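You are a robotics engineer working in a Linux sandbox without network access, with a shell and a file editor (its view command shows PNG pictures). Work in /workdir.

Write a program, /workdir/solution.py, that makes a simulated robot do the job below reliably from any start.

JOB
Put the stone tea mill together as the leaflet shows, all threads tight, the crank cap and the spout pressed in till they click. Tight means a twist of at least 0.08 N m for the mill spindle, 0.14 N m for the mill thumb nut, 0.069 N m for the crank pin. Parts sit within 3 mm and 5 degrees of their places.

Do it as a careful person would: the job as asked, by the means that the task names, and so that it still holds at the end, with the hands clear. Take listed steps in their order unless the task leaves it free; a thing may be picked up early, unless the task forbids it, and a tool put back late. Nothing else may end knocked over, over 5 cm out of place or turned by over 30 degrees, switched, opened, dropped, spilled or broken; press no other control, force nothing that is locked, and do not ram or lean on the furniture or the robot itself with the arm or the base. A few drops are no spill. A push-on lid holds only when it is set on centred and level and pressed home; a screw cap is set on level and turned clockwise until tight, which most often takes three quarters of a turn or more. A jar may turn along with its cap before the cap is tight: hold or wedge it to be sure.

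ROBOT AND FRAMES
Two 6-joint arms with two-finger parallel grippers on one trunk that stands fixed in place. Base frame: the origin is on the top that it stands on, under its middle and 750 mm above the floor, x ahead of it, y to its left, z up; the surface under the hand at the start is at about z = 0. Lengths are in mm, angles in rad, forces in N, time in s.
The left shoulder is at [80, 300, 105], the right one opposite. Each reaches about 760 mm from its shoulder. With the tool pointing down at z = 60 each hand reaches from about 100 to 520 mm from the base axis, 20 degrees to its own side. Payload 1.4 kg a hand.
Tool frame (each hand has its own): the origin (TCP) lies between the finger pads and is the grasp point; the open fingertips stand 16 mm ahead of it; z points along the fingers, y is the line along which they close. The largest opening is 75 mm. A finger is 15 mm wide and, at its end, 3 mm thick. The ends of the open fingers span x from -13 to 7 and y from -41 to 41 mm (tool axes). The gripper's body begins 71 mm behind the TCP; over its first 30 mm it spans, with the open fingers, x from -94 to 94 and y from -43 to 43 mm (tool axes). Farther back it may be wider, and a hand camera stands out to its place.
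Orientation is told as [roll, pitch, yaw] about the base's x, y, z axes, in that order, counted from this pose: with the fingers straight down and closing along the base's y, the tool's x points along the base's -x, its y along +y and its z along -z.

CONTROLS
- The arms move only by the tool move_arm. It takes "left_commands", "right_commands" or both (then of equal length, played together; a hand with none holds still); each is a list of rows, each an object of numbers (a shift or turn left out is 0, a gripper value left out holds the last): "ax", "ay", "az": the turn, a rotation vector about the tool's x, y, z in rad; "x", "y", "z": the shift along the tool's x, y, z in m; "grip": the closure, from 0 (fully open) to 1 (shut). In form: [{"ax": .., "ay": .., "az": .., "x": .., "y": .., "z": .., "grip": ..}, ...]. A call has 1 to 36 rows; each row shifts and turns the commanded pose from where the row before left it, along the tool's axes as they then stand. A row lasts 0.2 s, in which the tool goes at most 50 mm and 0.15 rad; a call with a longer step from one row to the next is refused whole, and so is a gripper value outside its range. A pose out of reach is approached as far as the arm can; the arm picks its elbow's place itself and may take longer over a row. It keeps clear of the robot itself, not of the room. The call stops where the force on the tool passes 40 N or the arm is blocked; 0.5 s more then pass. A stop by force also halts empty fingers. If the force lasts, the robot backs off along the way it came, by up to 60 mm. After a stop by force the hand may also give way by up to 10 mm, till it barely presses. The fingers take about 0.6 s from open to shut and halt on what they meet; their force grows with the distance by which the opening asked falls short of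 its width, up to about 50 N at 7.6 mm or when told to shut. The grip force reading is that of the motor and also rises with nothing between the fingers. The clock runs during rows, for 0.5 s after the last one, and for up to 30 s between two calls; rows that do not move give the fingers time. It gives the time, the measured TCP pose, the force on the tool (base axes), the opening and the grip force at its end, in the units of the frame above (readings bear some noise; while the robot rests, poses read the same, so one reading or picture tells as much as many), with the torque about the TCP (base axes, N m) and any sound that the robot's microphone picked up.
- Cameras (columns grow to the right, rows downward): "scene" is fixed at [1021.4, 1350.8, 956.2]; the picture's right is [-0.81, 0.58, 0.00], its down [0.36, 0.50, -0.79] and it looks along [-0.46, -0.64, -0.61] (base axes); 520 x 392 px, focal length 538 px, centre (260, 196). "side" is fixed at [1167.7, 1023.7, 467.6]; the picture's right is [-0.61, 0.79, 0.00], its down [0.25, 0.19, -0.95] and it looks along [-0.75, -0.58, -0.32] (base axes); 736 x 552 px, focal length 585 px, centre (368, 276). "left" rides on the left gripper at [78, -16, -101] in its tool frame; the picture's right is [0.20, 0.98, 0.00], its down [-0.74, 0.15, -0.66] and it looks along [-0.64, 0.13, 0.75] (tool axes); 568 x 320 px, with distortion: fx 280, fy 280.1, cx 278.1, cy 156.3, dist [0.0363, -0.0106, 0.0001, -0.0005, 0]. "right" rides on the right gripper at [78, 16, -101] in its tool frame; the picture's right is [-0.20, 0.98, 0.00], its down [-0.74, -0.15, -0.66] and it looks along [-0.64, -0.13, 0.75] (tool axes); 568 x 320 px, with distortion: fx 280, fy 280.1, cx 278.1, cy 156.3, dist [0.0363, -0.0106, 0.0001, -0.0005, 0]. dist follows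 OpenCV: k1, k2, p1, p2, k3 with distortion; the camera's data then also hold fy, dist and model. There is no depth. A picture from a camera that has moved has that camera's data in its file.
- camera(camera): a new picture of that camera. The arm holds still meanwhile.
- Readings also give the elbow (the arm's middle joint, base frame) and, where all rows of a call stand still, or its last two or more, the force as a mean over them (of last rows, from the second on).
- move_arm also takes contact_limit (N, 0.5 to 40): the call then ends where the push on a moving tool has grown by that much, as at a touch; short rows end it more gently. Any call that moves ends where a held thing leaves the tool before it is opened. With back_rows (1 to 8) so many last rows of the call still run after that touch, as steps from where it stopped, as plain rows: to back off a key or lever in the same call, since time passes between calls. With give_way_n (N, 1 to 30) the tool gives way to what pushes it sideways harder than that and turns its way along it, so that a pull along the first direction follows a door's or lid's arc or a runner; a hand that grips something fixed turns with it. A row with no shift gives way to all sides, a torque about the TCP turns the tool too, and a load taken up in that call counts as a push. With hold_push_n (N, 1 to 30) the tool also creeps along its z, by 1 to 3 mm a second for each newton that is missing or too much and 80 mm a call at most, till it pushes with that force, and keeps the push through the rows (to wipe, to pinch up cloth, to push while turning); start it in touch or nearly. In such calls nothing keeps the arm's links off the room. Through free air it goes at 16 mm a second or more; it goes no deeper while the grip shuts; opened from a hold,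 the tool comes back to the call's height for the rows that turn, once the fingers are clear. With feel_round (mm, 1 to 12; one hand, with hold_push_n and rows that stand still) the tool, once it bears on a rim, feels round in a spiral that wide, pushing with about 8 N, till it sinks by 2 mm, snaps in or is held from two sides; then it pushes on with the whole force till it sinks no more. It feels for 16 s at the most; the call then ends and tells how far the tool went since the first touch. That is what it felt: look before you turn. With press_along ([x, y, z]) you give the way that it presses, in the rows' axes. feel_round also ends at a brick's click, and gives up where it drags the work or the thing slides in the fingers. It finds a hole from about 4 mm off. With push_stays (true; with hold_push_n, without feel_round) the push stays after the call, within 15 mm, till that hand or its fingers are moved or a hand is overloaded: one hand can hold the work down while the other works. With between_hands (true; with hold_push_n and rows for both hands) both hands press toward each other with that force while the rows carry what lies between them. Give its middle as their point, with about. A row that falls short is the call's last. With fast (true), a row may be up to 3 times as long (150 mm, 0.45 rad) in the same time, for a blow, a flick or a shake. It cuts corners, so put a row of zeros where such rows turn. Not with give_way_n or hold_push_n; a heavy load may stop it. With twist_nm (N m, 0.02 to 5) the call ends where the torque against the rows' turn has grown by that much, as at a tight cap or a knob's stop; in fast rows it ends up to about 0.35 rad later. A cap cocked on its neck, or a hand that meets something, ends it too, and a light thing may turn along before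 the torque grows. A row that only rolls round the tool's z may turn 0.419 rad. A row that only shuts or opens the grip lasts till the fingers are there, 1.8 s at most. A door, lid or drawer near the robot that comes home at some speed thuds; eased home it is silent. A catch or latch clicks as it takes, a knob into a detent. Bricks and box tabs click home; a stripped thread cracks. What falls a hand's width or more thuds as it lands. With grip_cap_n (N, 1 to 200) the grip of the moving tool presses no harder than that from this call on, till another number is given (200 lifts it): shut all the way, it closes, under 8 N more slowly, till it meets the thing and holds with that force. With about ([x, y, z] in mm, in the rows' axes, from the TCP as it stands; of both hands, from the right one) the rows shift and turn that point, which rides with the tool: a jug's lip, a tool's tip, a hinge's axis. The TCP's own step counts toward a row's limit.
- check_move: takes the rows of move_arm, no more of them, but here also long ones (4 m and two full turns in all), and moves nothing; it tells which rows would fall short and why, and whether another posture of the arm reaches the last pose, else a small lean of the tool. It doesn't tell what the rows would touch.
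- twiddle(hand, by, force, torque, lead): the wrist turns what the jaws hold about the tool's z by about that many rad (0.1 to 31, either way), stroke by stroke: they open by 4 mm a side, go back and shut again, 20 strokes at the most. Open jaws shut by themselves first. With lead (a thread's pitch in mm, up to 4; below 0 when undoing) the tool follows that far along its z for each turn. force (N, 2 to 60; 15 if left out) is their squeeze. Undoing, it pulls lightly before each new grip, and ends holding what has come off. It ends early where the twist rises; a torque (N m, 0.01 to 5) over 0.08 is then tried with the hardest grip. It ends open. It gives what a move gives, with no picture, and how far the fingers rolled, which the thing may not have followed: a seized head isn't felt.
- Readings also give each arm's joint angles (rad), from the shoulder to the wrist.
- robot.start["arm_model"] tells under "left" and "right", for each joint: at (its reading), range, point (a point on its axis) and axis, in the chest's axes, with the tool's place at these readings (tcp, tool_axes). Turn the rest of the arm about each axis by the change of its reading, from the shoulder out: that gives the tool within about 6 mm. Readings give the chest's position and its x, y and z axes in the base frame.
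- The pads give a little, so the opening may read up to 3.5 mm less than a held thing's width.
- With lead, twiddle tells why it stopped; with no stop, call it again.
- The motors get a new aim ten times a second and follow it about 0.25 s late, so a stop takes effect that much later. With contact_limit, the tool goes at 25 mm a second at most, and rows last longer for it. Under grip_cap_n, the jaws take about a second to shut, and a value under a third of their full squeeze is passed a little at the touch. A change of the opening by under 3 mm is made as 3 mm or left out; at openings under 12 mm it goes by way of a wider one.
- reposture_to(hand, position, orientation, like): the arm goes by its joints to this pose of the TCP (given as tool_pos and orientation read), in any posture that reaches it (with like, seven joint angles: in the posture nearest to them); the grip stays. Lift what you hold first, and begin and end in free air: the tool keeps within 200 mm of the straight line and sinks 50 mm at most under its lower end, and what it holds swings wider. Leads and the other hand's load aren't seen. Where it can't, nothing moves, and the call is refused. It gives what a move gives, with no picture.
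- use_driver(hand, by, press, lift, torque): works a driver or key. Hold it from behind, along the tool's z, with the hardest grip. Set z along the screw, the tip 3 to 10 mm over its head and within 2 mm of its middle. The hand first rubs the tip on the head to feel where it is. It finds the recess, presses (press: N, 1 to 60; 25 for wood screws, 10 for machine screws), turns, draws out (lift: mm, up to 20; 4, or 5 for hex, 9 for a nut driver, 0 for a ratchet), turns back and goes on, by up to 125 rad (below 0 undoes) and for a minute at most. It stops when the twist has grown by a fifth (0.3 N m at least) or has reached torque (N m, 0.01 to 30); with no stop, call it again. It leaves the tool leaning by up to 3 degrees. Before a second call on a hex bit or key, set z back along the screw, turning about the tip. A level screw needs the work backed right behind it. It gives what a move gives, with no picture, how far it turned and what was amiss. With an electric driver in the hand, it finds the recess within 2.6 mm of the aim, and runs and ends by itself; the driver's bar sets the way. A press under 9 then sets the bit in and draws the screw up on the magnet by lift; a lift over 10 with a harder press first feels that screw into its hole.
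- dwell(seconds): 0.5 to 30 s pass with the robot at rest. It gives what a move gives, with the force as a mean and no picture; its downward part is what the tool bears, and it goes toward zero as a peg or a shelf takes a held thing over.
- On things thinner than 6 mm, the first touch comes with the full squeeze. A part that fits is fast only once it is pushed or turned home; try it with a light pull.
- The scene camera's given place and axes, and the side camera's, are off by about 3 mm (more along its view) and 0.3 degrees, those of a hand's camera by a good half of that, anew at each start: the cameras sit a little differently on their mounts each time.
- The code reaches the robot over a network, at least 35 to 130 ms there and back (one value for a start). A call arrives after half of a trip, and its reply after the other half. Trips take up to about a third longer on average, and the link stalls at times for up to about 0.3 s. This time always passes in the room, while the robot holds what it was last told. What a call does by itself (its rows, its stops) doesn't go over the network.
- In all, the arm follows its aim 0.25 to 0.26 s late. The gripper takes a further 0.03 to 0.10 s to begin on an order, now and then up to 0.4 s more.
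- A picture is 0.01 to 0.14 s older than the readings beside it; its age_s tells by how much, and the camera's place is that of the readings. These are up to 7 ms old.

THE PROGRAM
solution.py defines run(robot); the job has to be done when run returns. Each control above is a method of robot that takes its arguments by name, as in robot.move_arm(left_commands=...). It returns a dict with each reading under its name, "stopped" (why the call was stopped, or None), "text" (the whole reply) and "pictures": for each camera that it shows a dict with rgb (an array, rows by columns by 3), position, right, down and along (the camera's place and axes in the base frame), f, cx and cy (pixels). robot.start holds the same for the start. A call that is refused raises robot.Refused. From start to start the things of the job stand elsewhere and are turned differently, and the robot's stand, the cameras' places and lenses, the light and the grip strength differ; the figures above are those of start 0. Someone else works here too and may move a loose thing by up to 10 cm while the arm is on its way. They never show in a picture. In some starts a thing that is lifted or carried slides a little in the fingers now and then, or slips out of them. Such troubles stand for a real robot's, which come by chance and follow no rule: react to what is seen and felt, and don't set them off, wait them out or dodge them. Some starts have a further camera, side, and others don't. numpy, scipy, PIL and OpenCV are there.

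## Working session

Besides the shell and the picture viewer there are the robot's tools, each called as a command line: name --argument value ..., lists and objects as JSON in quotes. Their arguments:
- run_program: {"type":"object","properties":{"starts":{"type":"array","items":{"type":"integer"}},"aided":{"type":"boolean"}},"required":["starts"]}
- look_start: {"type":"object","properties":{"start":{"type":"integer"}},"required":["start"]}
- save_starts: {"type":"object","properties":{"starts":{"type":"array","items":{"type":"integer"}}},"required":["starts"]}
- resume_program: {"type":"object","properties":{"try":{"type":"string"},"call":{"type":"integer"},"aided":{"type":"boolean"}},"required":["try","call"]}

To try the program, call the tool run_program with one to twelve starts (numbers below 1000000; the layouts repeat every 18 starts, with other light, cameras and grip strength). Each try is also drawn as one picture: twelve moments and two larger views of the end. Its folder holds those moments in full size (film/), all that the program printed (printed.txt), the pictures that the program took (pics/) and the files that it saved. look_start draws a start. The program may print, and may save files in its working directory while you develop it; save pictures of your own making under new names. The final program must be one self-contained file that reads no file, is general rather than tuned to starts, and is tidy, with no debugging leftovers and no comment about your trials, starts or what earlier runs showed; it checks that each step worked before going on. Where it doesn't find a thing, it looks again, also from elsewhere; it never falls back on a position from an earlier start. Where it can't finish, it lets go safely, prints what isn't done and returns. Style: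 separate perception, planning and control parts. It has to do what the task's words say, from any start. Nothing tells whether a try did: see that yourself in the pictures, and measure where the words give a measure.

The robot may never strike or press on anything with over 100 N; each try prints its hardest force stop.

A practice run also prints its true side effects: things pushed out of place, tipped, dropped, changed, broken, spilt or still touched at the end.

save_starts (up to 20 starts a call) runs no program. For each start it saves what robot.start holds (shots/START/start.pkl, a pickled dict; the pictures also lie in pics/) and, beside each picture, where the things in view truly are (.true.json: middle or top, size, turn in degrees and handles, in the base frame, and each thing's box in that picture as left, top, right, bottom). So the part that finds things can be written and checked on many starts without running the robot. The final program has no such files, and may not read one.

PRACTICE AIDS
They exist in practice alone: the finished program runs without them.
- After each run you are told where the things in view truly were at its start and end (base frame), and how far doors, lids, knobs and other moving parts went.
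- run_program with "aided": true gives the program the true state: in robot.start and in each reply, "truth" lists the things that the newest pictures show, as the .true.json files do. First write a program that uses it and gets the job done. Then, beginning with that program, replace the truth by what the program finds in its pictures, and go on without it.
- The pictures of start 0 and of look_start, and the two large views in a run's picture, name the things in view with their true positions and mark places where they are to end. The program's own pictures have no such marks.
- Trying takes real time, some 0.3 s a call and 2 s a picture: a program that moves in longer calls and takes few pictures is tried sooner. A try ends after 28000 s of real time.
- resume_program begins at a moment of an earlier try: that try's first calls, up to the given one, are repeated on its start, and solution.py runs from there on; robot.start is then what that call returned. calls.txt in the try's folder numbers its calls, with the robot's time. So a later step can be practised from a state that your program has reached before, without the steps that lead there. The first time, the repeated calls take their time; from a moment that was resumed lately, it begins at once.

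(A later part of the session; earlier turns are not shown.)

```bash
cd /workdir; cat src/35_finding.py src/50_control.py
```

```text
def tint(colours):
    """Redness, greenness and brightness, on a scale on which the exposure is a mere shift."""
    red, green, blue = np.moveaxis(np.log(np.asarray(colours, np.float32) + 10), -1, 0)
    return np.stack([red - blue, green - (red + blue) / 2, (red + green + blue) / 3], -1)


def likeness(colours, wanted):
    wanted = tint(wanted)
    misses = (tint(colours) - wanted) / (0.25 * np.abs(wanted) * (1, 0.6, 0) + (0.1, 0.03, 0.35))
    return 1 / (1 + (misses ** 2).sum(-1) / 6) ** 2


class Finder:
    """Finds things anywhere in a picture: patches of their colour are tried with their edges."""

    LARGE = (("leaflet",), ("mill base",), ("peg board",), ("paper cup", "other paper cup"))
    LEVELS = (0, 10, 17.4, 68.2, 100, 131.1)
    YAWS = np.arange(-180, 180, 15) * DEG
    CELLS = np.moveaxis(np.mgrid[80:500:5.0, -800:800:5.0, :1][..., 0], 0, -1)
    LIKELY, CERTAIN, CERTAIN_IF_LARGE = 0.5, 0.68, 0.8
    LOOK_ALIKES = {"powder sieve": 0.16}  # its rim fits the bowl's, too

    def __init__(self, scene, fixtures):
        self.scene, self.fixtures, self.scores = scene, np.array(fixtures), {}
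        self.stands = list(fixtures)
        self.dark, self.sightings = np.zeros((2, *self.CELLS.shape[:2]), np.float32)

    def scan(self, view):
        """Fit the things that are sure to a picture, and search it for all others, the large ones first."""
        scene = self.scene
        sure = [thing for thing in scene.in_view(view) if thing.trust == Thing.SURE and not thing.rides_on(Tool)]
        for thing in self.missed(view, scene.observe(view, sure, 0.5)):
            thing.trust = Thing.SIGHTED
        small = [name for name in PATCHES if name not in sum(self.LARGE, ())]
        for names in (*self.LARGE, small):
            things = [scene[name] for name in names]
            for thing in things:
                if thing.trust == Thing.LOST:
                    self._try_haunts(view, thing)
            self._search(view, [thing for thing in things if thing.trust < Thing.SURE])
        if scene["crank"].trust < Thing.SURE and not scene["crank"].lost:
            self._find_crank(view)
        self._note_gaps(view)
        self.stands += [point[:2] for thing in scene.found if thing.trust == Thing.SURE and not thing.parent
                        for point in carry(thing.pose, thing.outline[thing.outline[:, 2] < 5])]

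    def missed(self, view, shares):
        """Of the things on the table that were fitted to a picture, those that it should show but doesn't."""
        return [thing for thing, share in shares.items()
                if share < 0.2 and not thing.parent and self.shown(view, thing) > 0.95]

    def on_table(self, places):
        """Which places lie among those on which something has been seen to stand."""
        return Delaunay(self.stands).find_simplex(places[:, :2]) >= 0

    def flaws(self, places):
        """How likely the table is, round each place, to have a gap that a small part could fall into."""
        flaws = cv2.blur((self.dark + 0.05) / (self.sightings + 0.5), (17, 17))
        rows, columns = np.round((places - self.CELLS[0, 0])[:, :2] / 5).astype(int).T
        return flaws[rows.clip(0, len(flaws) - 1), columns.clip(0, flaws.shape[1] - 1)]

    def _note_gaps(self, view):
        camera = view.camera.pose
        shown = view.covers(camera, self.CELLS)
        shown[shown] = self.scene.open_to(camera[:3, 3], self.CELLS[shown], tolerance=3)
        brightness = (40 * tint(view.read(view.pixels(camera, self.CELLS)))[..., 2]).astype(np.uint8)
        self.dark += shown & (brightness + 16.0 < cv2.medianBlur(brightness, 15))
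        self.sightings += shown

    def _try_haunts(self, view, thing):
        before = self.scene.state
        for host, local in thing.haunts:
            if not host.lost:
                thing.put(host, local, spread(1, 2, 0.02, 0.03 * (thing.name in TURNED)))
                thing.trust = Thing.SURE
                if self.shown(view, thing) > 0.5 and self._sharp(view, thing):
                    share = self.scene.observe(view, [thing], 0).get(thing, 0)
                    if share * self._colour_fit(view, thing) ** 0.2 > self.LIKELY:
                        return
                self.scene.state = before

    def _find_crank(self, view):
        """Try the runner at every turn."""
        scene, runner, crank = self.scene, self.scene["runner stone"], self.scene["crank"]
        before, fits = scene.state, []
        for swing in np.arange(-180, 180, 10) * DEG:
            runner.loosen(spread(0, 0, 0, 0.05), twist=np.r_[0, 0, 0, 0, 0, swing])
            if self.shown(view, crank) > 0.4:
                shares = scene.observe(view, scene.family(crank), 0)
                fits.append((np.mean(list(shares.values()) or [0]), scene.state))
            scene.state = before
        share, state = max(fits, key=lambda fit: fit[0], default=(0, before))
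        if share >= self.CERTAIN and self._sharp(view, runner):
            scene.state, crank.trust = state, Thing.SURE

    def _search(self, view, things):
        """Let the things compete for the places at which the picture shows one of them. A thing that was
        sighted before keeps its pose, unless the picture shows it better or shows that it isn't there."""
        former = {thing: thing.pose for thing in things if thing.trust}
        expected = [thing for thing in former if self._sharp(view, thing) and self.shown(view, thing) > 0.9]
        for thing in things:
            thing.trust = Thing.LOST
        claims = [(0, thing, None, False) for thing in former if thing not in expected]
        for thing in things:
            for rest in thing.rests[:1] if thing.anchor is None else thing.rests:
                for score, frame, certain in self._matches(view, thing, rest, former.get(thing)):
                    stays = thing in former and separation(former[thing], frame)[0] < 50
                    better = (thing not in former or thing in expected or score > self.scores.get(thing, 0)
                              or stays and certain)
                    if better or stays:
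                        claims.append((score + 0.01 * (thing in former) * (1 if stays else -1), thing,
                                       frame if better else None, better and certain))
        for score, thing, frame, certain in sorted(claims, key=lambda claim: -claim[0]):
            if thing.trust == Thing.LOST and self._vacant(thing, thing.pose if frame is None else frame):
                if frame is not None:
                    self.scores[thing] = score
                    self._adopt(view, thing, frame)
                thing.trust = Thing.SURE if certain else Thing.SIGHTED

    def _adopt(self, view, thing, frame):
        """Take a thing to be at this pose and fit it there. Return how well the picture bears that out."""
        thing.trust = Thing.LOST
        raised = carry(frame, thing.corners)[:, 2].min() > 2
        support = self.scene.ground(carry(frame, [thing.middle]))[1][0] if raised else None
        thing.lay(frame, 20, 0.1)
        thing.trust, family = Thing.SIGHTED, self.scene.family(thing)
        shares = self.scene.observe(view, [thing], 0, near=True)
        if len(family) > 1:
            shares.update(self.scene.observe(view, family, 0, near=True))
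        if support:
            thing.hand_to(support, np.zeros(6))
        if thing not in shares or self.shown(view, thing) < 0.6:
            return 0.0
        own = min(shares[thing], self._hold(view, thing) + 0.25)
        riders = [shares[rider] for rider in family[1:] if rider in shares] + [0.3] * (len(shares) < len(family))
        return (own + np.mean(riders or own)) / 2 * self._colour_fit(view, thing) ** min(0.3, 12 / thing.size)

    def _hold(self, view, thing):
        """How firmly the matched edges pin a thing down, against the slide or turn that they resist least."""
        edges = self.scene.edges(view, [thing])[thing]
        moves = adjoint(shift(*carry(thing.pose, thing.middle))) * (1, 1, 1, 1, 1, 2 / thing.size)
        round_ = isinstance(thing.shape[0], Lathe) and not thing.fallen
        return edges.hold(edges.matched(view), moves[:, (0, 1) if round_ else (0, 1, 5)]) if len(edges) else 0.0

    def shown(self, view, thing):
        """The share of a thing that lies open in the picture."""
        camera, points = view.camera.pose, carry(thing.pose, (3 * thing.corners + thing.middle) / 4)
        return np.mean(view.covers(camera, points)
                       & self.scene.open_to(camera[:3, 3], points, self.scene.family(thing)))

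    @staticmethod
    def _sharp(view, thing):
        scale = view.focal[0] / np.linalg.norm(carry(thing.pose, thing.middle) - view.camera.pose[:3, 3])
        return scale > 0.48 or scale * thing.size > 35

    @staticmethod
    def _colour_fit(view, thing):
        colour, middle, radius = thing.patch(thing.rest)
        points = carry(thing.pose, np.mgrid[-3:4, -3:4, -1:2].reshape(3, -1).T * radius / 4 + middle)
        camera = view.camera.pose
        fits = likeness(view.read(view.pixels(camera, points[None]))[0], colour)[view.covers(camera, points)]
        return np.percentile(fits, 65) if len(fits) else 0.0

    def _vacant(self, thing, frame):
        points = carry(frame, 0.6 * thing.corners + 0.4 * thing.middle)
        return (np.linalg.norm(frame[:2, 3] - self.fixtures, axis=1).min() > 70
                and all(other.distance(points).min() > -3 for other in self.scene.found))

    def _patches(self, view, thing, rest):
        """Where the picture shows the patch of a thing that lies in this way; the clearest first."""
        colour, middle, radius = thing.patch(rest)
        height = carry(rest, middle)[2]
        step, camera = max(radius / (8 if thing.name in CORES else 4), 3), view.camera.pose
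        grid = np.mgrid[-60 - radius:700 + radius:step, -1050:1050:step, height:height + 1]
        grid = np.moveaxis(grid[..., 0], 0, -1)
        colours, covered = view.read(view.pixels(camera, grid)), view.covers(camera, grid)
        responses = []
        for wanted, size in [(colour, radius)] + ([CORES[thing.name]] if thing.name in CORES else []):
            like = (likeness(colours, wanted) * covered).astype(np.float32)
            inner, outer = (cv2.GaussianBlur(like, (0, 0), width * size / step) for width in (0.55, 1.4))
            responses.append(np.maximum(inner - 0.8 * outer, 0))
        response = np.prod(responses, 0) ** (1 / len(responses)) * thing.nearness(grid)
        peaks = (response == cv2.dilate(response, np.ones((5, 5)))) & (response > 0.06)
        eye, levels = camera[:3, 3], np.array([0] if thing.anchor is None else self.LEVELS)
        rays = grid[peaks][np.argsort(-response[peaks])[:40], None] - eye
        places = (eye + rays * (1 - levels / (eye[2] - height))[:, None]).reshape(-1, 3)
        borne = np.abs(self.scene.ground(places)[0] + height - places[:, 2]) < 2
        return places[borne & self.scene.open_to(eye, places, tolerance=radius)]

    def _slide(self, view, thing, rest, frame, size, reach):
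        """Slide a thing's edges over the picture, shrunk till the thing's radius is some size pixels, by up to
        reach times that radius. Return the best score and the pose that goes with it."""
        camera, middle = view.camera.pose, carry(frame, thing.middle)
        radius = thing.size * view.focal[0] / np.linalg.norm(middle - camera[:3, 3])
        level = max(0, round(np.log2(radius / size)))
        shape = thing.looks(rest) + (SHAPES["crank"] if thing.name == "runner stone" else [])
        edges = Edges(view, camera, shape, frame, [(shape, frame)], spacing=2.5 * 2 ** level)
        if len(edges) < 12:
            return 0.0, frame
        reach = int(reach * radius / 2 ** level) + 2
        scores = cv2.GaussianBlur(edges.scores(view, reach, 70, level), (0, 0), 0.6)
        offset = (np.array(np.unravel_index(scores.argmax(), scores.shape))[::-1] - reach) * 2 ** level
        ray = camera[:3, :3] @ view.rays(view.pixels(camera, middle) + offset)[0]
        return scores.max(), shift(*camera[:3, 3] + ray * (middle[2] - camera[2, 3]) / ray[2] - middle) @ frame

    def _matches(self, view, thing, rest, former):
        """Poses at which the picture shows the thing, lying in this way, each with a score and with whether
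        it is beyond doubt."""
        fallen, patch = rest is not thing.rests[0], carry(rest, thing.patch(rest)[1])
        yaws, swings, count = [0], [0], 10
        if fallen or thing.name in TURNED:
            yaws, swings, count = self.YAWS, np.linspace(-7, 7, 5) * DEG, 5
        frames = [upright(*place, yaw) @ shift(*-patch) @ rest
                  for place in self._patches(view, thing, rest)[:count] for yaw in yaws]
        if former is not None and former[2, :3] @ rest[2, :3] > 0.8:
            frames.append(former)
        slide, before, matches = partial(self._slide, view, thing, rest), self.scene.state, []
        rough = sorted((slide(frame, 16, 0.6) for frame in frames), key=lambda match: -match[0])
        for frame in itertools.islice((frame for score, frame in rough if score and self._vacant(thing, frame)), 4):
            outline, frame = max((slide(frame @ inverse(rest) @ upright(yaw=swing) @ rest, 40, 0.1)
                                  for swing in swings), key=lambda match: match[0])
            fit = self._adopt(view, thing, frame) - 0.25 * (1 - thing.nearness(frame[:3, 3]))
            fit -= 0.4 * max(0.5 - outline, 0)
            if fit >= self.LIKELY:
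                score = fit + 0.4 * (max(outline, 0.5) - 0.7) - 0.07 * fallen - self.LOOK_ALIKES.get(thing.name, 0)
                certain = fit >= (self.CERTAIN_IF_LARGE if thing.size > 100 else self.CERTAIN)
                matches.append((score, frame, certain and self._sharp(view, thing)))
            self.scene.state = before
        return matches
# ======================================================================================================
# Control
# ======================================================================================================

class Arm:
    """One arm. Goals are true poses; the commands and readings behind them stay in here."""

    STIFFNESS = np.array([80, 80, 80, 10, 10, 10]) * 1000.0
    MOST_STRAIN = 20.0

    def __init__(self, robot, side, scene):
        self.robot, self.side = robot, side
        self.lift, self.lift_point, self.clicked = 0.0, PAD, False
        self.reply, self.aim, self.failures = robot.start, None, []
        self.kinematics = Kinematics(robot.start, side)
        self.command = self._reading()
        self.tool = Tool(scene.estimate, self.kinematics, self.command)
        self.mount, self.pictures = inverse(self.command) @ picture_pose(robot.start["pictures"][side]), 1
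        self.camera = Frame(scene.estimate)
        self.camera.put(self.tool, self.mount, spread(1.5, 1.8, 0.004, 0.004))
        self.lens = View(robot.start["pictures"][side], self.camera, hand_shape(FULL_GAP))
        self.fingers = Thing(scene.estimate, "fingers", finger_shape(FULL_GAP))
        self.fingers.put(self.tool, np.eye(4), spread(0.2, 0.3, 0, 0))

    def sense(self, name):
        return np.array(self.reply[f"{self.side}_{name}"], float)

    def _reading(self):
        return pose(Rotation.from_euler("xyz", self.sense("orientation")).as_matrix() @ DOWN, self.sense("tool_pos"))

    @property
    def pose(self):
        return self.tool.pose

    @property
    def gap(self):
        return float(self.sense("finger_gap"))

    @property
    def holds(self):
        """Whether something keeps the closing fingers apart."""
        return self.gap > 2.5

    def spans(self, width):
        """Whether the fingers stand as they would on a thing of this width."""
        return abs(self.gap + 1 - width) < 4

    def view(self):
        picture = self.robot.camera(camera=self.side)["pictures"][self.side]
        self.pictures += 1
        self.mount = blend(self.mount, inverse(self._reading()) @ picture_pose(picture), 1 / self.pictures)
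        self.tool.read(picture_pose(picture) @ inverse(self.mount))
        return View(picture, self.camera, hand_shape(self.gap))

    def _rows(self, commands):
        rows = []
        for before, after in zip([self.command] + commands, commands):
            step = inverse(before) @ after
            values = np.r_[step[:3, 3] / 1000, turn_vector(step[:3, :3])]
            rows.append(dict(zip(("x", "y", "z", "ax", "ay", "az"), values.tolist())))
        return rows

    def attempt(self, commands, gaps=None, **options):
        """Send commanded poses, with finger openings by row number. Return why it stopped early, or None."""
        for first in range(0, len(commands), 36):
            batch = commands[first:first + 36]
            rows = self._rows(batch)
            for number, gap in (gaps or {}).items():
                if first <= number < first + 36:
                    rows[number - first]["grip"] = float(np.clip(1 - gap / FULL_GAP, 0, 1))
            try:
                self.reply = self.robot.move_arm(**{f"{self.side}_commands": rows}, **options)
            except self.robot.Refused as refusal:
                return f"refused a move ({refusal})"
            self.tool.read(self._reading())
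            self.command = batch[-1]
            self.clicked |= bool(re.search(r"heard:.*(click|snap)", self.reply["text"]))
            if self.reply["stopped"]:
                self.command, self.lift = self.tool.reading, 0.0
                return self.reply["stopped"]
            if "out of reach" in self.reply["text"]:
                self.command = self.slack
                if separation(self.command, batch[-1])[0] > 12:
                    return "is at the end of its reach"
        return None

    def play(self, commands, gaps=None, **options):
        why = self.attempt(commands, gaps, **options)
        if why:
            raise (Trouble if "left the tool" in why else Blocked)(f"the {self.side} arm {why}")

    def allows(self, commands):
        """Whether the robot would follow these commands all the way."""
        some = [commands[k] for k in np.unique(np.linspace(0, len(commands) - 1, 30).round().astype(int))]
        try:
            return "fall short" not in self.robot.check_move(**{f"{self.side}_commands": self._rows(some)})["text"]
        except self.robot.Refused:
            return True

    def open(self, gap):
        self.play([self.command], {0: gap})

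    def close(self, force):
        self.play([self.command], {0: 0.0}, grip_cap_n=force)

    def pause(self):
        """Wait till the hand and its fingers have come to rest."""
        for _ in range(4):
            gap = self.gap
            self.play([self.command] * 3)
            if abs(self.gap - gap) < 1:
                break

    def _yield(self, angles, lift):
        """By how much the commands have to lead the joints for the hand to bear an upward force."""
        tool, points, axes = self.kinematics.forward(angles)
        return (np.cross(carry(tool, self.lift_point) - points, lift * UP) * axes).sum(1) / self.STIFFNESS

    def _posture(self, angles):
        """The command for joint angles, as far as their ranges allow."""
        return self.kinematics.forward(np.clip(angles, self.kinematics.low + 0.01, self.kinematics.high - 0.01))[0]

    @property
    def slack(self):
        """The command under which the hand stays where it is and bears nothing but its load."""
        return self._posture(self.tool.angles + self._yield(self.tool.angles, self.lift))

    @property
    def strain(self):
        """How far the hand is kept from where the command would bring it."""
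        return separation(self.command, self.slack)[0]

    def relax(self):
        self.play(straight(self.command, self.slack, 15))

    def resync(self):
        """In free air a large lag means that a stop has left the robot with another command than noted here."""
        distance, angle = separation(self.command, self.slack)
        if distance > 11 or angle > 0.05:
            self.command = self.slack

    def bearing(self, lift, point=None):
        """Commands by which the hand, where it is, takes up a weight (below 0: presses down) at a tool point."""
        angles = self.kinematics.solve(self.command)[0] - self._yield(self.tool.angles, self.lift)
        self.lift, self.lift_point = lift, self.lift_point if point is None else point
        return straight(self.command, self._posture(angles + self._yield(self.tool.angles, lift)), 8)

    def joint_path(self, stops, pace=42.0):
        """Commands that take the load past the true poses, pace apart at most, with the joints turning evenly."""
        angles = self.kinematics.solve(np.array([self.command] + [self.tool.reading_for(stop) for stop in stops]))[0]
        angles[1:] += [self._yield(row, self.tool.load) for row in angles[1:]]
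        commands = []
        for a, b in zip(angles, angles[1:]):
            count = int(np.ceil(np.abs(b - a).max() / 0.14))
            while count:
                shares = np.r_[0, np.arange(count + 1) + 0.5, count + 1] / (count + 1)
                poses = [self.kinematics.forward(a + share * (b - a))[0] for share in shares]
                excess = max(max(length / pace, swing / 0.13) for length, swing in map(separation, poses, poses[1:]))
                if excess <= 1:
                    commands += poses[1:] if np.abs(b - a).max() > 0.005 else []
                    break
                count = int(np.ceil(count * excess))
        return commands or [self.command]

    def command_for(self, goal):
        """The command that brings the hand to a true pose, if the arm lags behind it as it does now."""
        commanded, wanted = self.kinematics.solve(np.array([self.command, self.tool.reading_for(goal)]))[0]
        return self._posture(commanded + wanted - self.tool.angles)

    def go(self, goal, step=20.0, **options):
        """Move straight to a pose."""
        self.play(straight(self.command, self.command_for(goal), step), **options)

    def slide(self, offset, step=10.0, **options):
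        self.play(straight(self.command, shift(*offset) @ self.command, step), **options)

    def settle(self, goal, point, across, along, tries=3):
        """Nudge the hand until a point of the tool is where it would be at the goal."""
        for _ in range(tries):
            miss = carry(goal, point) - carry(self.pose, point)
            if np.hypot(*miss[:2]) < across and abs(miss[2]) < along:
                break
            if self.strain > self.MOST_STRAIN:
                raise Trouble(f"something is in the {self.side} hand's way")
            self.slide(miss * (1, 1, abs(miss[2]) > along))
```

```bash
cd /workdir; sed -n 1,290p src/30_perception.py
```

```text
# ======================================================================================================
# Perception
# ======================================================================================================

class Filter:
    """One Gaussian over all that is uncertain: the arms' errors, the cameras' mounts, the things' poses."""

    def __init__(self):
        self.mean, self.cov = np.zeros(0), np.zeros((0, 0))

    def add(self, sigmas):
        block = slice(len(self.mean), len(self.mean) + len(sigmas))
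        self.mean, self.cov = np.pad(self.mean, (0, len(sigmas))), np.pad(self.cov, (0, len(sigmas)))
        self.renew(block, sigmas)
        return block

    def renew(self, block, sigmas, rows=None):
        """Start a block anew, as the given combination of the present errors plus noise."""
        rows = np.zeros((len(sigmas), len(self.mean))) if rows is None else rows
        shared = rows @ self.cov
        self.mean[block] = 0
        self.cov[block, :], self.cov[:, block] = shared, shared.T
        self.cov[block, block] = shared @ rows.T + np.diag(np.square(sigmas))

    def loosen(self, block, sigmas, keep=1.0):
        """Let a block fade by the factor keep and take on noise."""
        keep = np.broadcast_to(keep, len(sigmas))
        self.mean[block] *= keep
        self.cov[block, :] *= keep[:, None]
        self.cov[:, block] *= keep
        self.cov[block, block] += np.diag(np.square(sigmas))


def spread(across, along, tilt, yaw):
    """The sigmas of a pose's six errors."""
    return np.array([across, across, along, tilt, tilt, yaw], float)


class Frame:
    """Something with an uncertain pose, which rides on its parent (None: the table)."""

    def __init__(self, estimate):
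        self.estimate, self.block = estimate, estimate.add(np.zeros(6))
        self.parent, self.nominal = None, None

    @property
    def local(self):
        return self.nominal @ nudge(self.estimate.mean[self.block])

    @property
    def pose(self):
        return self.local if self.parent is None else self.parent.pose @ self.local

    def slopes(self):
        """How the pose moves with each entry of the filter, as twists about the base's origin."""
        rows = np.zeros((6, len(self.estimate.mean))) if self.parent is None else self.parent.slopes()
        rows[:, self.block] += adjoint(self.pose)
        return rows

    def put(self, parent, local, sigmas):
        self.parent, self.nominal = parent, rigid(local)
        self.estimate.renew(self.block, sigmas)

    def hand_to(self, parent, sigmas):
        """Ride on another parent from now on, keeping what is known."""
        here, rows = self.pose, self.slopes() - (0 if parent is None else parent.slopes())
        self.parent, self.nominal = parent, rigid(here if parent is None else inverse(parent.pose) @ here)
        self.estimate.renew(self.block, sigmas, adjoint(inverse(here)) @ rows)

    def loosen(self, sigmas, about=None, twist=None):
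        """Allow for a chance move, and make a guessed one, along the own axes or those of a frame given in
        the parent's."""
        about = np.eye(4) if about is None else inverse(self.local) @ about
        root = adjoint(about) * sigmas
        self.estimate.cov[self.block, self.block] += root @ root.T
        if twist is not None:
            self.nominal = rigid(self.local @ about @ nudge(twist) @ inverse(about))
            self.estimate.mean[self.block] = 0

    def rides_on(self, other):
        """Whether it rides on another frame, or on any of a class of them."""
        return (other in (self.parent, type(self.parent))
                or isinstance(self.parent, Frame) and self.parent.rides_on(other))


class Thing(Frame):
    """A rigid thing. One that is lost keeps its last pose, as an obstacle, until it is found again. Its haunts
    are the places on other things that are made for it, as pairs of a thing and a pose on it. Its rests are the
    ways in which it can lie on the origin, the upright one first. Its anchor is where a hand or a peg last had it."""

    LOST, SIGHTED, SURE = range(3)

    def __init__(self, estimate, name, shape):
        super().__init__(estimate)
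        self.name, self.shape, self.trust = name, shape, Thing.LOST
        self.anchor, self.haunts = None, []
        self.corners = np.vstack([solid.corners for solid in shape])
        self.middle, self.size = ball_round(self.corners)
        self.outline = self.corners[ConvexHull(self.corners).vertices]
        self.rests = [np.eye(4)] + [laid(self.corners, np.array(fall) * DEG) for fall in FALLS.get(name, ())[1:]]

    @property
    def known(self):
        return self.nominal is not None and (not isinstance(self.parent, Thing) or self.parent.known)

    @property
    def lost(self):
        return self.trust == Thing.LOST or isinstance(self.parent, Thing) and self.parent.lost

    @property
    def rest(self):
        return max(self.rests, key=lambda rest: rest[2, :3] @ self.pose[2, :3])

    @property
    def fallen(self):
        return self.rest is not self.rests[0]

    def put(self, parent, local, sigmas):
        if isinstance(self.parent, Tool):
            self.anchor = self.pose[:3, 3]
        super().put(parent, local, sigmas)

    def nearness(self, places):
        """How plausible (0 to 1) each place is for it, seeing where its anchor is."""
        return 1 if self.anchor is None else 1 / (1 + (((places - self.anchor)[..., :2] / 250) ** 2).sum(-1) ** 2)

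    def patch(self, rest):
        """The colour, the middle and the radius of the patch by which it is spotted when it lies in this way."""
        colour, middle, radius = PATCHES[self.name]
        return (colour, middle, radius) if rest is self.rests[0] else (FALLS[self.name][0], self.middle, radius)

    def looks(self, rest):
        """The shape that it shows when it lies in this way."""
        return self.shape if rest is self.rests[0] else LYING_LOOKS.get(self.name, self.shape)

    def stir(self, across, along=0.0, yaw=0.0, swing=0.0):
        """Allow for a chance move on what it lies on, after a guessed swing about the vertical."""
        level = shift(*carry(self.local @ inverse(self.rest), (0, 0, 0)))
        self.loosen(spread(across, along, 0, yaw * (self.name in TURNED or self.fallen)), level, np.r_[[0] * 5, swing])

    def lay(self, frame, across, yaw):
        """Take it to lie at about this pose, by itself."""
        self.put(None, frame, spread(0.3, 0.3, 0.002, 0))
        self.stir(across, 0, yaw)

    def distance(self, points):
        """How far each point lies outside the thing."""
        local = carry(inverse(self.pose), points)
        return np.min([solid.distance(local) for solid in self.shape], 0)


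class Tool:
    """Where a hand truly is: its reading, put right by the joints' offsets, sag and play, and the stand."""

    PLAY = np.array([0.002, 0.0015, 0.0015, 0.0015, 0.002, 0.003])
    parent = None

    def __init__(self, estimate, kinematics, reading):
        self.estimate, self.kinematics = estimate, kinematics
        self.stand = estimate.add(spread(5, 5, 0.008, 0.008))
        self.joints = estimate.add([0.03] * 6 + [0.02] * 3 + [0.006] * 3)
        self.play = estimate.add(self.PLAY)
        self.reading, self.angles = reading, kinematics.solve(reading)[0]
        self.load = 0.0

    def read(self, reading):
        angles = self.kinematics.solve(reading)[0]
        keep = 0.95 * np.exp(-np.abs(angles - self.angles) / 0.04)
        self.estimate.loosen(self.play, self.PLAY * np.sqrt(1 - keep ** 2), keep)
        self.reading, self.angles = reading, angles

    def _layout(self, angles):
        """The joints' twists, and how each joint's error follows from the filter's entries."""
        tool, points, axes = self.kinematics.forward(angles)
        levers = np.cross(tool[:3, 3] - points, -UP)
        sag = np.diag((levers * axes).sum(1) / 400)[:, 1:4]
        return tool, np.c_[np.cross(points, axes), axes].T, np.c_[np.eye(6), sag, sag * self.load / 6]

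    def _error(self, angles):
        tool, _, mix = self._layout(angles)
        mean = self.estimate.mean
        bent = self.kinematics.forward(angles + mix @ mean[self.joints] + mean[self.play])[0]
        base = shift(*self.kinematics.base)
        return base @ nudge(mean[self.stand]) @ inverse(base) @ bent @ inverse(tool)

    @property
    def pose(self):
        return self._error(self.angles) @ self.reading

    def slopes(self):
        _, twists, mix = self._layout(self.angles)
        rows = np.zeros((6, len(self.estimate.mean)))
        rows[:, self.stand] = adjoint(shift(*self.kinematics.base))
        rows[:, self.joints], rows[:, self.play] = twists @ mix, twists
        return rows

    def angles_for(self, true_poses):
        """The true joint angles for many poses, and by how much their readings stay within the ranges."""
        mean, base = self.estimate.mean, shift(*self.kinematics.base)
        angles, stretch = self.kinematics.solve(base @ nudge(-mean[self.stand]) @ inverse(base) @ true_poses)
        readings = angles - mean[self.joints][:6] - np.r_[0, 0.7 * mean[self.joints][6:9], 0, 0]
        return angles, np.minimum(stretch, self.kinematics.margin(readings))

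    def reading_for(self, true_pose, rounds=3):
        """What the readings will be when the hand is truly at this pose."""
        reading = true_pose
        for _ in range(rounds):
            reading = inverse(self._error(self.kinematics.solve(reading)[0])) @ true_pose
        return reading


def picture_pose(picture):
    axes = np.array([picture["right"], picture["down"], picture["along"]], float).T
    return pose(Rotation.from_matrix(axes).as_matrix(), picture["position"])


class View:
    """A picture with its lens, the camera's frame and the hand in front of it, if any."""

    def __init__(self, picture, camera, hand=None):
        self.rgb = picture["rgb"]
        self.image = cv2.GaussianBlur(self.rgb.astype(np.float32), (0, 0), 0.7)
        self.size = np.array(self.rgb.shape[1::-1])
        self.focal = np.array([picture["f"], picture.get("fy", picture["f"])], float)
        self.centre = np.array([picture["cx"], picture["cy"]]) - 0.5
        self.lens = np.array(picture.get("dist", np.zeros(5)), float)
        self.camera, self.hand = camera, hand
        self._gradients = {}

    @cached_property
    def clear(self):
        """Which pixels the hand leaves free."""
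        pixels = np.mgrid[2:self.size[1]:4, 2:self.size[0]:4][::-1]
        hidden = np.zeros(pixels.shape[1:], np.uint8)
        if self.hand:
            mount = self.camera.local
            rays = self.rays(pixels.reshape(2, -1).T) @ mount[:3, :3].T
            hidden[:] = np.isfinite(cast([(self.hand, np.eye(4))], mount[:3, 3], rays)[0]).reshape(hidden.shape)
        return cv2.resize(cv2.dilate(hidden, np.ones((3, 3))), tuple(self.size), interpolation=cv2.INTER_NEAREST) == 0

    def pixels(self, camera, points):
        """Where points of the room show, with the camera at this pose."""
        return self.project((points - camera[:3, 3]) @ camera[:3, :3])

    def covers(self, camera, points, margin=3):
        """Which points of the room lie in the picture and not behind the hand."""
        pixels = self.pixels(camera, points)
        x, y = np.moveaxis(pixels.clip(0, self.size - 1).astype(int), -1, 0)
        return ((points - camera[:3, 3]) @ camera[:3, 2] > 50) & self.inside(pixels, margin) & self.clear[y, x]

    def sharpness(self, camera, points):
        """How many pixels a level millimetre spans at each point, with the camera at this pose; 0 where unseen."""
        rays = points - camera[:3, 3]
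        length = np.linalg.norm(rays, axis=1)
        steepness = np.maximum(-rays[:, 2] / length - 0.3, 0) / 0.7
        return self.focal[0] / length * np.sqrt(steepness) * self.covers(camera, points, 22)

    def gradients(self, level):
        """The colour gradients along x and y of the picture halved so many times."""
        if level not in self._gradients:
            image = self.image
            for _ in range(level):
                image = cv2.pyrDown(image)
            self._gradients[level] = [cv2.Sobel(image, cv2.CV_32F, *order, scale=1 / 8) for order in ((1, 0), (0, 1))]
        return self._gradients[level]

    def project(self, points):
        """The pixels of points given in the camera's frame."""
        x, y = np.moveaxis(points[..., :2] / np.maximum(points[..., 2:], 1.0), -1, 0)
        k1, k2, p1, p2, k3 = self.lens
        r2 = np.minimum(x * x + y * y, 2.5)
        gain = 1 + r2 * (k1 + r2 * (k2 + r2 * k3))
        bent = x * gain + 2 * p1 * x * y + p2 * (r2 + 2 * x * x), y * gain + p1 * (r2 + 2 * y * y) + 2 * p2 * x * y
        return np.stack(bent, -1) * self.focal + self.centre

    def rays(self, pixels):
        """The directions of pixels in the camera's frame."""
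        matrix = np.array([[self.focal[0], 0, self.centre[0]], [0, self.focal[1], self.centre[1]], [0, 0, 1]])
        flat = cv2.undistortPoints(np.array(pixels, float).reshape(-1, 1, 2), matrix, self.lens)[:, 0]
        return np.c_[flat, np.ones(len(flat))]

    def inside(self, pixels, margin=3):
        return ((pixels > margin) & (pixels < self.size - 1 - margin)).all(-1)

    def read(self, pixels):
        """The colours at a 2-D array of pixels."""
        pixels = pixels.astype(np.float32)
        return cv2.remap(self.image, pixels[..., 0], pixels[..., 1], cv2.INTER_LINEAR,
                         borderMode=cv2.BORDER_REPLICATE)
```

```bash
cd /workdir; cat dev/dv.py; ls dev tmp | head -120; find runs/026_* -type f | wc -l; find runs/025_* -type f | wc -l;  find runs/019_* -type f | wc -l; ls shots
```

```text
"""dev helpers around lib"""
import sys,pickle,glob,json,time,re,os
from lib import *
np.set_printoptions(precision=2,suppress=True,linewidth=170)
def nat(s): return [int(t) if t.isdigit() else t for t in re.split(r'(\d+)',s)]
HEIGHT={'mill base':110,'peg board':20,'mill spindle':59.3,'brass sleeve':40,'runner stone':46,'mill thumb nut':17,'crank pin':65,'crank grip':44,'crank cap':16,'copper hopper':50,'hopper lid':33,'powder bowl':34,'powder sieve':18,'bamboo spout':18,'paper cup':146,'other paper cup':146,'leaflet':265}
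def true_pose(t):
    T=upright(*t['centre'],np.radians(t['yaw']))@shift(z=-HEIGHT[t['name']]/2)
    return T@shift({'mill base':-40,'runner stone':22.5}.get(t['name'],0))
def shot_truth(k):
    T={}
    for f in glob.glob(f'/workdir/shots/{k}/pics/*.true.json'):
        for t in json.load(open(f))['things']:
            if t['name']=='paper cup' and 'paper cup' in T and T['paper cup']['centre']!=t['centre']: T['other paper cup']=t
            else: T[t['name']]=t
    if 'leaflet' not in T and k in LEAF: T['leaflet']=dict(name='leaflet',centre=[*LEAF[k][:2],133],yaw=LEAF[k][2])
    return T
LEAF={0:(-59,641,89),3:(-22,643,89),4:(-96,640,90),5:(-107,679,89),6:(-106,712,89),7:(704,-436,-91),9:(-96,640,90),14:(42,628,94)}
def seed(scene,truth,sig=1.0,noise=0,rng=None):
    for n,t in truth.items():
        if n in SHAPES and n not in PEGS:
            T=true_pose(t); T[2,3]=0
            if noise: T[:2,3]+=rng.normal(0,noise,2)
            scene[n].put(None,T,spread(max(sig,noise),.3,.002,.015 if n in('mill base','peg board','runner stone','bamboo spout','leaflet') else 0)); scene[n].trust=2
    for n,p in PEGS.items(): scene[n].put(scene['peg board'],shift(*p),spread(.4,.1,.005,0))
def overlay(scene,view,things=None,scale=2,label='',gamma=.8,crop=None):
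    things=[t for t in scene.things.values() if t.known] if things is None else things
    im=cv2.resize((255*(view.rgb[:,:,::-1]/255.)**gamma).astype(np.uint8),None,fx=scale,fy=scale,interpolation=cv2.INTER_CUBIC)
    for t,e in scene.edges(view,things).items():
        if len(e)==0: continue
        m,c=e.measure(view,.45)
        for u,ok in zip(e.pixels,(c>0)&(np.abs(m)<.9)):
            cv2.circle(im,tuple(np.round(((u+.5)*scale-.5)*16).astype(int).tolist()),13,(0,255,0) if ok else (0,0,255),-1,cv2.LINE_AA,4)
    if crop: im=im[int(crop[1]*scale):int(crop[3]*scale),int(crop[0]*scale):int(crop[2]*scale)].copy()
    cv2.putText(im,label,(4,16),0,.5,(0,255,255),1); return im
def tile(ims,cols):
    h=max(i.shape[0] for i in ims);w=max(i.shape[1] for i in ims)
    ims=[cv2.copyMakeBorder(i,0,h-i.shape[0],0,w-i.shape[1],0) for i in ims]
    while len(ims)%cols: ims.append(np.zeros_like(ims[0]))
    return np.vstack([np.hstack(ims[i:i+cols]) for i in range(0,len(ims),cols)])
class Fake:
    def __init__(s,k): s.start=pickle.load(open(f'/workdir/shots/{k}/start.pkl','rb'))
    def camera(s,camera): return {'pictures':{camera:s.pic}}
def short(sh): return ' '.join('%s=%.2f'%(t.name.split()[-1],v) for t,v in sh.items())
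def dpose(A,B):
    D=inverse(A)@B; return np.r_[D[:3,3],turn_vector(D[:3,:3])/DEG]
def reshape(t):
    n=Thing(Filter(),t.name,SHAPES.get(t.name.rstrip(' 0123456789'),t.shape)); t.shape,t.corners,t.middle,t.size=n.shape,n.corners,n.middle,n.size
def upgrade(sc):
    for n in SHAPES:
        if n not in sc.things:
            sc.things[n]=Thing(sc.estimate,n,SHAPES[n])
            if n=='crank': sc[n].put(sc['runner stone'],np.eye(4),np.zeros(6))
    for t in sc.things.values(): reshape(t)
def dump(run,n):
    sc,cam,hand,rgb,focal,centre,lens=pickle.load(open(f'/workdir/runs/{run}/d/{n:04d}.pkl','rb'))
    return sc,View(dict(rgb=rgb,f=focal[0],fy=focal[1],cx=centre[0]+.5,cy=centre[1]+.5,dist=lens),cam,hand)
def replay(s):
    """survey of run 013: job, truth and a generator of views"""
    st,rec,truth=pickle.load(open(f'/workdir/runs/013_start{s}/survey.pkl','rb'))
    r=Fake(s%18); r.start=st; job=Assembly(r)
    def views():
        for side,rep,p in rec:
            if side=='scene':
                cam=Frame(job.scene.estimate); cam.put(None,picture_pose(p),spread(3,5,.005,.005)); yield side,View(p,cam)
            else:
                a=job.arms[side=='right']; a.reply=rep; r.pic=p; yield side,a.view()
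    return job,truth,views()
SURVEYS=(18,19,21,22,23,24,25,26,27,30,31,32)
dev:
__pycache__
crop.py
dv.py
ed.py
ex.py
fall.py
full.py
geo.py
geo2.py
harness.py
kin.py
lg.sh
lib.py
millmodel.py
mock.py
multi.py
partmodel.py
refine.py
sheet.py
st.sh
xp.py

tmp:
004_start1.png
005_start1.png
005_start5.png
012_start0.png
012_start12.png
a.png
b.png
c1.py
c2.py
c3.py
c4.py
cap.txt
coloursS.pkl
crops.jpg
d1.py
d2.py
d3.py
d4.py
d5.py
e1.py
e2.py
e3.py
e4.py
ed1.py
ed2.py
ed3.py
ed4.py
ed5.py
f1.py
fit2.py
g1.py
gap18.png
gap19.png
gap21.png
gap22.png
gap23.png
gap24.png
gap25.png
gap26.png
gap27.png
gap30.png
gap31.png
gap32.png
gaps.png
k1.py
l1.py
l2.py
l3.py
l3_fall.pkl
l3_first.pkl
l3_first.txt
l4.py
leaf.png
m1.py
m2.py
m3.py
mill1.pkl
mill2.pkl
mock_start0
mock_start1
mock_start12
mock_start13
mock_start17
mock_start2
mock_start4
mock_start5
mock_start6
mock_start7
mock_start9
mon.txt
o0.txt
o1.txt
o13.txt
o17.txt
o2.txt
o4.txt
o6.txt
oth1.pkl
p1.py
p2.py
p3.py
p4.py
p5.py
p6.py
p7.py
p8.py
peg1.pkl
q1.py
q2.py
q3.py
q4.py
r1.py
r2.py
r3.py
s1.py
s1_base.txt
0
0
0
0
1
10
11
12
13
14
15
16
17
2
3
4
5
6
7
8
9
```

```bash
cd /workdir; for d in runs/*; do n=$(find $d -type f | wc -l); [ $n -gt 0 ] && echo -n "$d:$n "; done; echo; du -sh runs shots tmp; find shots -type f | wc -l; ls tmp | tail -60 | tr '\n' ' '; sed -n 290,560p src/30_perception.py
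```

```text
runs/002_start1:2 runs/003_start1:4 runs/004_start1:52 runs/005_start1:54 runs/005_start5:44 runs/006_start1:12 runs/007_start0:7 runs/008_start0:44 runs/009_start0:9 runs/010_start0:6 runs/011_start0:60 runs/011_start1:46 runs/011_start7:14 runs/012_start0:112 runs/012_start12:81 runs/012_start13:6 runs/012_start7:44 runs/013_start18:198 runs/013_start19:175 runs/013_start21:35 runs/013_start22:33 runs/013_start23:33 runs/013_start24:37 runs/013_start25:182 runs/013_start26:173 runs/013_start27:37 runs/013_start30:36 runs/013_start31:26 runs/013_start32:182 runs/014_start36:300 runs/014_start37:120 runs/014_start38:347 runs/014_start39:273 runs/014_start40:313 runs/014_start41:313 runs/014_start42:475 runs/014_start43:264 runs/014_start44:265 runs/014_start45:243 runs/014_start46:259 runs/014_start47:221 runs/015_start48:256 runs/015_start49:263 runs/015_start50:350 runs/015_start51:281 runs/015_start52:251 runs/015_start53:406 runs/015_start54:289 runs/015_start55:229 runs/015_start56:315 runs/015_start57:271 runs/015_start58:308 runs/015_start59:320 runs/016_start0:6 runs/016_start1:6 runs/016_start12:6 runs/016_start7:6 runs/017_start0:333 runs/017_start1:97 runs/017_start12:45 runs/017_start16:123 runs/017_start2:205 runs/017_start4:459 runs/017_start5:147 runs/017_start7:167 
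7.9G	runs
77M	shots
337M	tmp
234
o1.txt o13.txt o17.txt o2.txt o4.txt o6.txt oth1.pkl p1.py p2.py p3.py p4.py p5.py p6.py p7.py p8.py peg1.pkl q1.py q2.py q3.py q4.py r1.py r2.py r3.py s1.py s1_base.txt s1_new.txt s2.py scenes0.png scenes1.png src_014 src_015 src_015b src_017 src_018 src_019 src_020 src_026 sv.py sv18.jpg sv19.jpg sv21.jpg sv22.jpg sv23.jpg sv24.jpg sv25.jpg sv26.jpg sv27.jpg sv30.jpg sv31.jpg sv32.jpg t1.py t2.py t3.py t4.py x.py z1.py z2.py z3.py z4.py z5.py 

def cast(bodies, eye, rays):
    """For each ray: how far it gets among the (shape, pose) bodies, the colour it meets and the body's number."""
    reach, owner = np.full(len(rays), np.inf), np.full(len(rays), -1)
    colour, squares = np.tile(np.array(TABLE, float), (len(rays), 1)), (rays ** 2).sum(1)
    for number, (shape, frame) in enumerate(bodies):
        local_eye, local_rays = carry(inverse(frame), eye), rays @ frame[:3, :3]
        for solid in shape:
            apart = solid.middle - local_eye
            near = np.flatnonzero(apart @ apart - (local_rays @ apart) ** 2 / squares < solid.size ** 2)
            if len(near):
                t, met = solid.hit(local_eye, local_rays[near])
                nearer = t < reach[near]
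                near = near[nearer]
                reach[near], colour[near], owner[near] = t[nearer], met[nearer], number
    return reach, colour, owner


class Edges:
    """The points at which a shape should show edges in a view, and the step in colour expected at each."""

    def __init__(self, view, camera, shape, frame, bodies, mask=None, spacing=5.0):
        """bodies holds all that stands in the view, the shape too; mask is a body that only hides."""
        eye, to_camera = camera[:3, 3], inverse(camera)
        step = spacing * max(np.linalg.norm(frame[:3, 3] - eye), 100) / view.focal[0]
        step = min(step, max(step / 2, max(solid.size for solid in shape) / 10))
        local_eye = carry(inverse(frame), eye)
        curves = [(*curve, solid.shiny) for solid in shape for curve in solid.curves(local_eye, step)]
        counts = [len(curve[0]) for curve in curves]
        points = carry(frame, np.vstack([curve[0] for curve in curves]))
        seen = carry(to_camera, points)
        pixels = view.project(seen)
        index = np.flatnonzero((seen[:, 2] > 20) & view.inside(pixels))
        points, pixels = points[index], pixels[index]
        tangents = np.vstack([curve[1] for curve in curves])[index] @ frame[:3, :3].T

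        rays = points - eye
        length = np.linalg.norm(rays, axis=1, keepdims=True)
        across = unit(np.cross(rays, tangents))
        aside = across * 1.2 * length / view.focal[0]
        bodies = bodies + ([mask] if mask else [])
        reach, colour, owner = cast(bodies, eye, np.vstack([rays, rays + aside, rays - aside]))
        reach, colour, owner = reach.reshape(3, -1), np.sqrt(colour).reshape(3, -1, 3), owner.reshape(3, -1)
        change = colour[1] - colour[2]
        good = (reach[0] > 1 - 2 / length[:, 0]) & (np.linalg.norm(change, axis=1) > 1)
        if mask:
            good &= (owner != len(bodies) - 1).all(0)

        normals = unit(view.project(carry(to_camera, points + 0.5 * tangents)) - pixels) @ [[0, 1], [-1, 0]]
        scale = ((view.project(carry(to_camera, points + 0.1 * across)) - pixels) * normals).sum(1)[:, None] / 0.1
        pull = across * np.abs(scale)
        self.points, self.pixels, self.normals = points[good], pixels[good], (normals * np.sign(scale))[good]
        self.slopes = np.c_[pull, np.cross(points, pull)][good]
        self.change = unit(change)[good]
        self.curve = np.repeat(np.arange(len(curves)), counts)[index][good]
        shiny = np.repeat([curve[2] for curve in curves], counts)[index]
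        self.doubt = np.maximum(0.5 * shiny, 0.25 * (owner[1] != owner[2]))[good]

    def __len__(self):
        return len(self.pixels)

    def measure(self, view, sigma, offset=(0, 0)):
        """How far along its normal each edge truly lies, and how clearly it shows (0 to 1)."""
        half = np.ceil(min(2.5 * sigma + 1, 10))
        steps = np.arange(-half - 1, half + 1.01, 0.5)
        line = (self.pixels + offset)[:, None] + steps[:, None] * self.normals[:, None]
        along = (self.normals @ [[0, 1], [-1, 0]])[:, None]
        colours = sum(view.read(line + a * along) for a in (-1.2, 0, 1.2)) / 3
        change = colours[:, 2:] - colours[:, :-2]
        agreed, size = np.einsum("nmc,nc->nm", change, self.change), np.linalg.norm(change, axis=2)
        strength = np.maximum(np.where(agreed > 0, (agreed + size) / 2, 0), size * self.doubt[:, None])
        before, middle, after = strength[:, :-2], strength[:, 1:-1], strength[:, 2:]
        peaks = np.where((middle > before) & (middle >= after) & (middle > 3), middle, 0)
        places = steps[2:-2] + 0.25 * (before - after) / np.minimum(before - 2 * middle + after, -1e-6) * (peaks > 0)
        best = np.arange(len(self)), (np.tanh(peaks / 25) / (1 + (places / (2 * sigma)) ** 2)).argmax(1)
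        return places[best], np.tanh(peaks[best] / 15)

    def matched(self, view):
        """Which edges show where they are drawn."""
        misses, clarity = self.measure(view, 0.45)
        return (clarity > 0) & (np.abs(misses) < 0.9)

    def hold(self, matched, moves):
        """The share of matched edges among those that tell against a move, for the mix of moves (columns of
        twists) for which it is least. A mere line or a ring says nothing of a slide or a turn along itself."""
        slopes = self.slopes @ moves / np.linalg.norm(self.slopes[:, :3], axis=1, keepdims=True)
        whole = slopes.T @ slopes + 0.5 * np.eye(slopes.shape[1])
        return np.linalg.eigvals(np.linalg.solve(whole, slopes[matched].T @ slopes[matched])).real.min()

    def information(self, misses, weights):
        """The normal equations for the shape's twist; each curve may lie a little off as a whole."""
        weighted = self.slopes * weights[:, None]
        matrix, vector = weighted.T @ self.slopes, weighted.T @ misses
        for curve in np.unique(self.curve):
            own = self.curve == curve
            total, slope = weights[own].sum() + 1 / 0.25 ** 2, weighted[own].sum(0)
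            matrix -= np.outer(slope, slope) / total
            vector -= slope * (weights[own] @ misses[own]) / total
        return matrix, vector

    def scores(self, view, radius, most=120, level=0):
        """How well the edges match the (halved) picture at each shift of up to radius of its pixels."""
        gradients = view.gradients(level)
        total = np.zeros((2 * radius + 1, 2 * radius + 1), np.float32)
        chosen = np.linspace(0, len(self) - 1, min(most, len(self))).astype(int)
        for i in chosen:
            low = np.round(self.pixels[i] / 2 ** level).astype(int) - radius
            (x0, y0), (x1, y1) = np.maximum(low, 0), np.minimum(low + 2 * radius + 1, gradients[0].shape[1::-1])
            gx, gy = (g[y0:y1, x0:x1] @ self.change[i].astype(np.float32) for g in gradients)
            nx, ny = self.normals[i].tolist()
            across = nx * gx + ny * gy
            strength = np.maximum(across, -self.doubt[i] * across) - np.abs(ny * gx - nx * gy)
            total[y0 - low[1]:y1 - low[1], x0 - low[0]:x1 - low[0]] += np.tanh(np.maximum(strength, 0) / 8)
        return total / len(chosen)


class Scene:
    """The things on the table, and their fitting to pictures."""

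    FLOOR = spread(0.1, 0.1, 0.002, 0.002)

    def __init__(self):
        self.estimate = Filter()
        self.things = {name: Thing(self.estimate, name, shape) for name, shape in SHAPES.items()}
        self["crank"].put(self["runner stone"], np.eye(4), np.zeros(6))
        for name, place in PEGS.items():
            self[name].haunts.append((self["peg board"], shift(*place)))
            self[name].put(*self[name].haunts[0], spread(0.4, 0.1, 0.005, 0))
        for name in ("crank", *PEGS):
            self[name].trust = Thing.SURE

    def __getitem__(self, name):
        return self.things[name]

    @property
    def known(self):
        return [thing for thing in self.things.values() if thing.known]

    @property
    def found(self):
        return [thing for thing in self.things.values() if not thing.lost]

    def family(self, thing):
        """A thing and all that rides on it."""
        return [thing] + [other for other in self.things.values() if other.rides_on(thing) and other.trust]

    @property
    def state(self):
        frames = [(thing, thing.parent, thing.nominal, thing.trust) for thing in self.things.values()]
        return self.estimate.mean.copy(), self.estimate.cov.copy(), frames

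    @state.setter
    def state(self, state):
        self.estimate.mean, self.estimate.cov = state[0].copy(), state[1].copy()
        for thing, *values in state[2]:
            thing.parent, thing.nominal, thing.trust = values

    def in_view(self, view):
        to_camera, things = inverse(view.camera.pose), []
        slopes = view.size / 2 / view.focal
        for thing in self.found:
            seen = carry(to_camera @ thing.pose, thing.middle)
            if np.all(np.abs(seen[:2]) - slopes * seen[2] < thing.size * np.hypot(1, slopes)):
                things.append(thing)
        return things

    def open_to(self, eye, points, but=(), tolerance=25):
        """Which points no thing hides from the eye."""
        rays = points - eye
        reach = cast([(thing.shape, thing.pose) for thing in self.found if thing not in but], eye, rays)[0]
        return reach > 1 - tolerance / np.linalg.norm(rays, axis=1)

    def ground(self, places):
        """The height of what lies at each place, and which thing that is (None: the table)."""
        eye, things = 1e5 * UP, [thing for thing in self.found if not thing.rides_on(Tool)]
        reach, _, owner = cast([(thing.shape, thing.pose) for thing in things], eye, places * (1, 1, 0) - eye)
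        return eye[2] * (1 - np.minimum(reach, 1)), [(things + [None])[number] for number in owner]

    def edges(self, view, things, spacing=5.0):
        camera = view.camera.pose
        bodies = {thing: (thing.looks(thing.rest), thing.pose) for thing in self.in_view(view) + things}
        mask = view.hand and (view.hand, view.camera.parent.pose)
        return {thing: Edges(view, camera, *bodies[thing], list(bodies.values()), mask, spacing) for thing in things}

    def observe(self, view, things, least=0.4, near=False):
        """Fit things to a picture. Return the share of matched edges of those that showed enough of them;
        the estimate takes in only the things whose share is at least as asked. near: they lie within a few
        pixels of where they are drawn."""
        estimate, shares = self.estimate, {}
        prior = estimate.mean.copy()
        edges = {thing: e for thing, e in self.edges(view, things).items() if len(e) >= 12}
        starts = {thing: (np.zeros(2), 2.5) if near else self._first_guess(view, thing, e)
                  for thing, e in edges.items()}
        while edges:
            cov, found = self._fit(view, edges, starts, prior)
            shares.update(found)
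            worst = min(found, key=found.get)
            if found[worst] >= least:
                estimate.cov = cov
                break
            estimate.mean = prior.copy()
            del edges[worst]
        return shares

    def choose(self, view, things, guesses, least):
        """Fit things as they are, and unless that fits well also after each guess at how they moved. A fit's
        share is lessened by its guess's handicap and by how unlikely a shift it took. Keep the best fit if its
        share is at least as asked, and return that share; 1 if the picture doesn't show them."""
        before = best = self.state
        top, block = 0.0, things[0].block
        for handicap, guess in [(0, None), *guesses]:
            if top + handicap < 0.9:
                if guess:
                    guess()
                mean, cov, _ = self.state
                share = np.mean(list(self.observe(view, things, 0).values()) or [0 if guess else 1])
                moved = (self.estimate.mean - mean)[block]
                share -= handicap + 0.02 * np.clip(moved @ np.linalg.pinv(cov[block, block], 1e-9) @ moved - 4, 0, 12)
                if share > top:
                    top, best = share, self.state
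                self.state = before
        if top >= least:
            self.state = best
        return top

    def _first_guess(self, view, thing, edges):
        """A thing's likely shift in the picture, and how many pixels its edges may be off from there."""
        slopes = edges.slopes @ (thing.slopes() - view.camera.slopes())
        sigma = np.sqrt(np.percentile(((slopes @ self.estimate.cov) * slopes).sum(1), 85))
        if sigma < 2:
            return np.zeros(2), max(sigma, 0.8)
        radius = int(min(3 * sigma, 70))
        scores = cv2.GaussianBlur(edges.scores(view, radius), (0, 0), 1.0 if sigma < 8 else 1.5)
        grid = np.mgrid[-radius:radius + 1, -radius:radius + 1]
        scores *= 1 - 0.02 * (grid ** 2).sum(0) / sigma ** 2
        best = np.unravel_index(scores.argmax(), scores.shape)
        return np.array(best[::-1], float) - radius, min(1 + sigma / 5, 3.0)

    def _fit(self, view, edges, starts, prior):
        """An iterated Kalman update. It moves the mean and returns the new covariance and the shares."""
        estimate, things = self.estimate, list(edges)
        rounds = 6 if max(sigma for _, sigma in starts.values()) > 1.5 else 4
        for step in range(rounds):
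            edges = self.edges(view, things) if step else edges
            size, shares = 6 * len(things), {}
            matrix, floor, vector = np.zeros((size, size)), np.zeros((size, size)), np.zeros(size)
            for number, thing in enumerate(things):
                offset, sigma = starts[thing]
                offset, sigma = offset * (step == 0), sigma * (0.45 / sigma) ** (step / (rounds - 1))
                if len(edges[thing]) < 6:
                    shares[thing] = 0.0
                    continue
                misses, clarity = edges[thing].measure(view, sigma, offset)
                weights = clarity / (sigma ** 2 + misses ** 2)
                own = slice(6 * number, 6 * number + 6)
                matrix[own, own], vector[own] = edges[thing].information(misses + edges[thing].normals @ offset,
                                                                         weights)
                root = adjoint(thing.pose) * self.FLOOR
                floor[own, own] = root @ root.T
                shares[thing] = float(np.mean((clarity > 0) & (np.abs(misses) < 0.9)))
            camera = view.camera.slopes()
            rows = np.vstack([thing.slopes() - camera for thing in things])
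            shared = estimate.cov @ rows.T
            gain = shared @ np.linalg.inv(np.eye(size) + matrix @ (rows @ shared + floor))
            estimate.mean = prior + gain @ (vector + matrix @ rows @ (estimate.mean - prior))
        cov = estimate.cov - gain @ matrix @ shared.T
        return (cov + cov.T) / 2, shares
```

save_starts --starts '[88,84,90]'

```text
shots/88: start.pkl, pics/000_scene.true.json, pics/000_right.true.json, pics/000_left.true.json, pics/000_side.true.json
shots/84: start.pkl, pics/000_scene.true.json, pics/000_right.true.json, pics/000_left.true.json, pics/000_side.true.json
shots/90: start.pkl, pics/000_scene.true.json, pics/000_right.true.json, pics/000_left.true.json, pics/000_side.true.json
```

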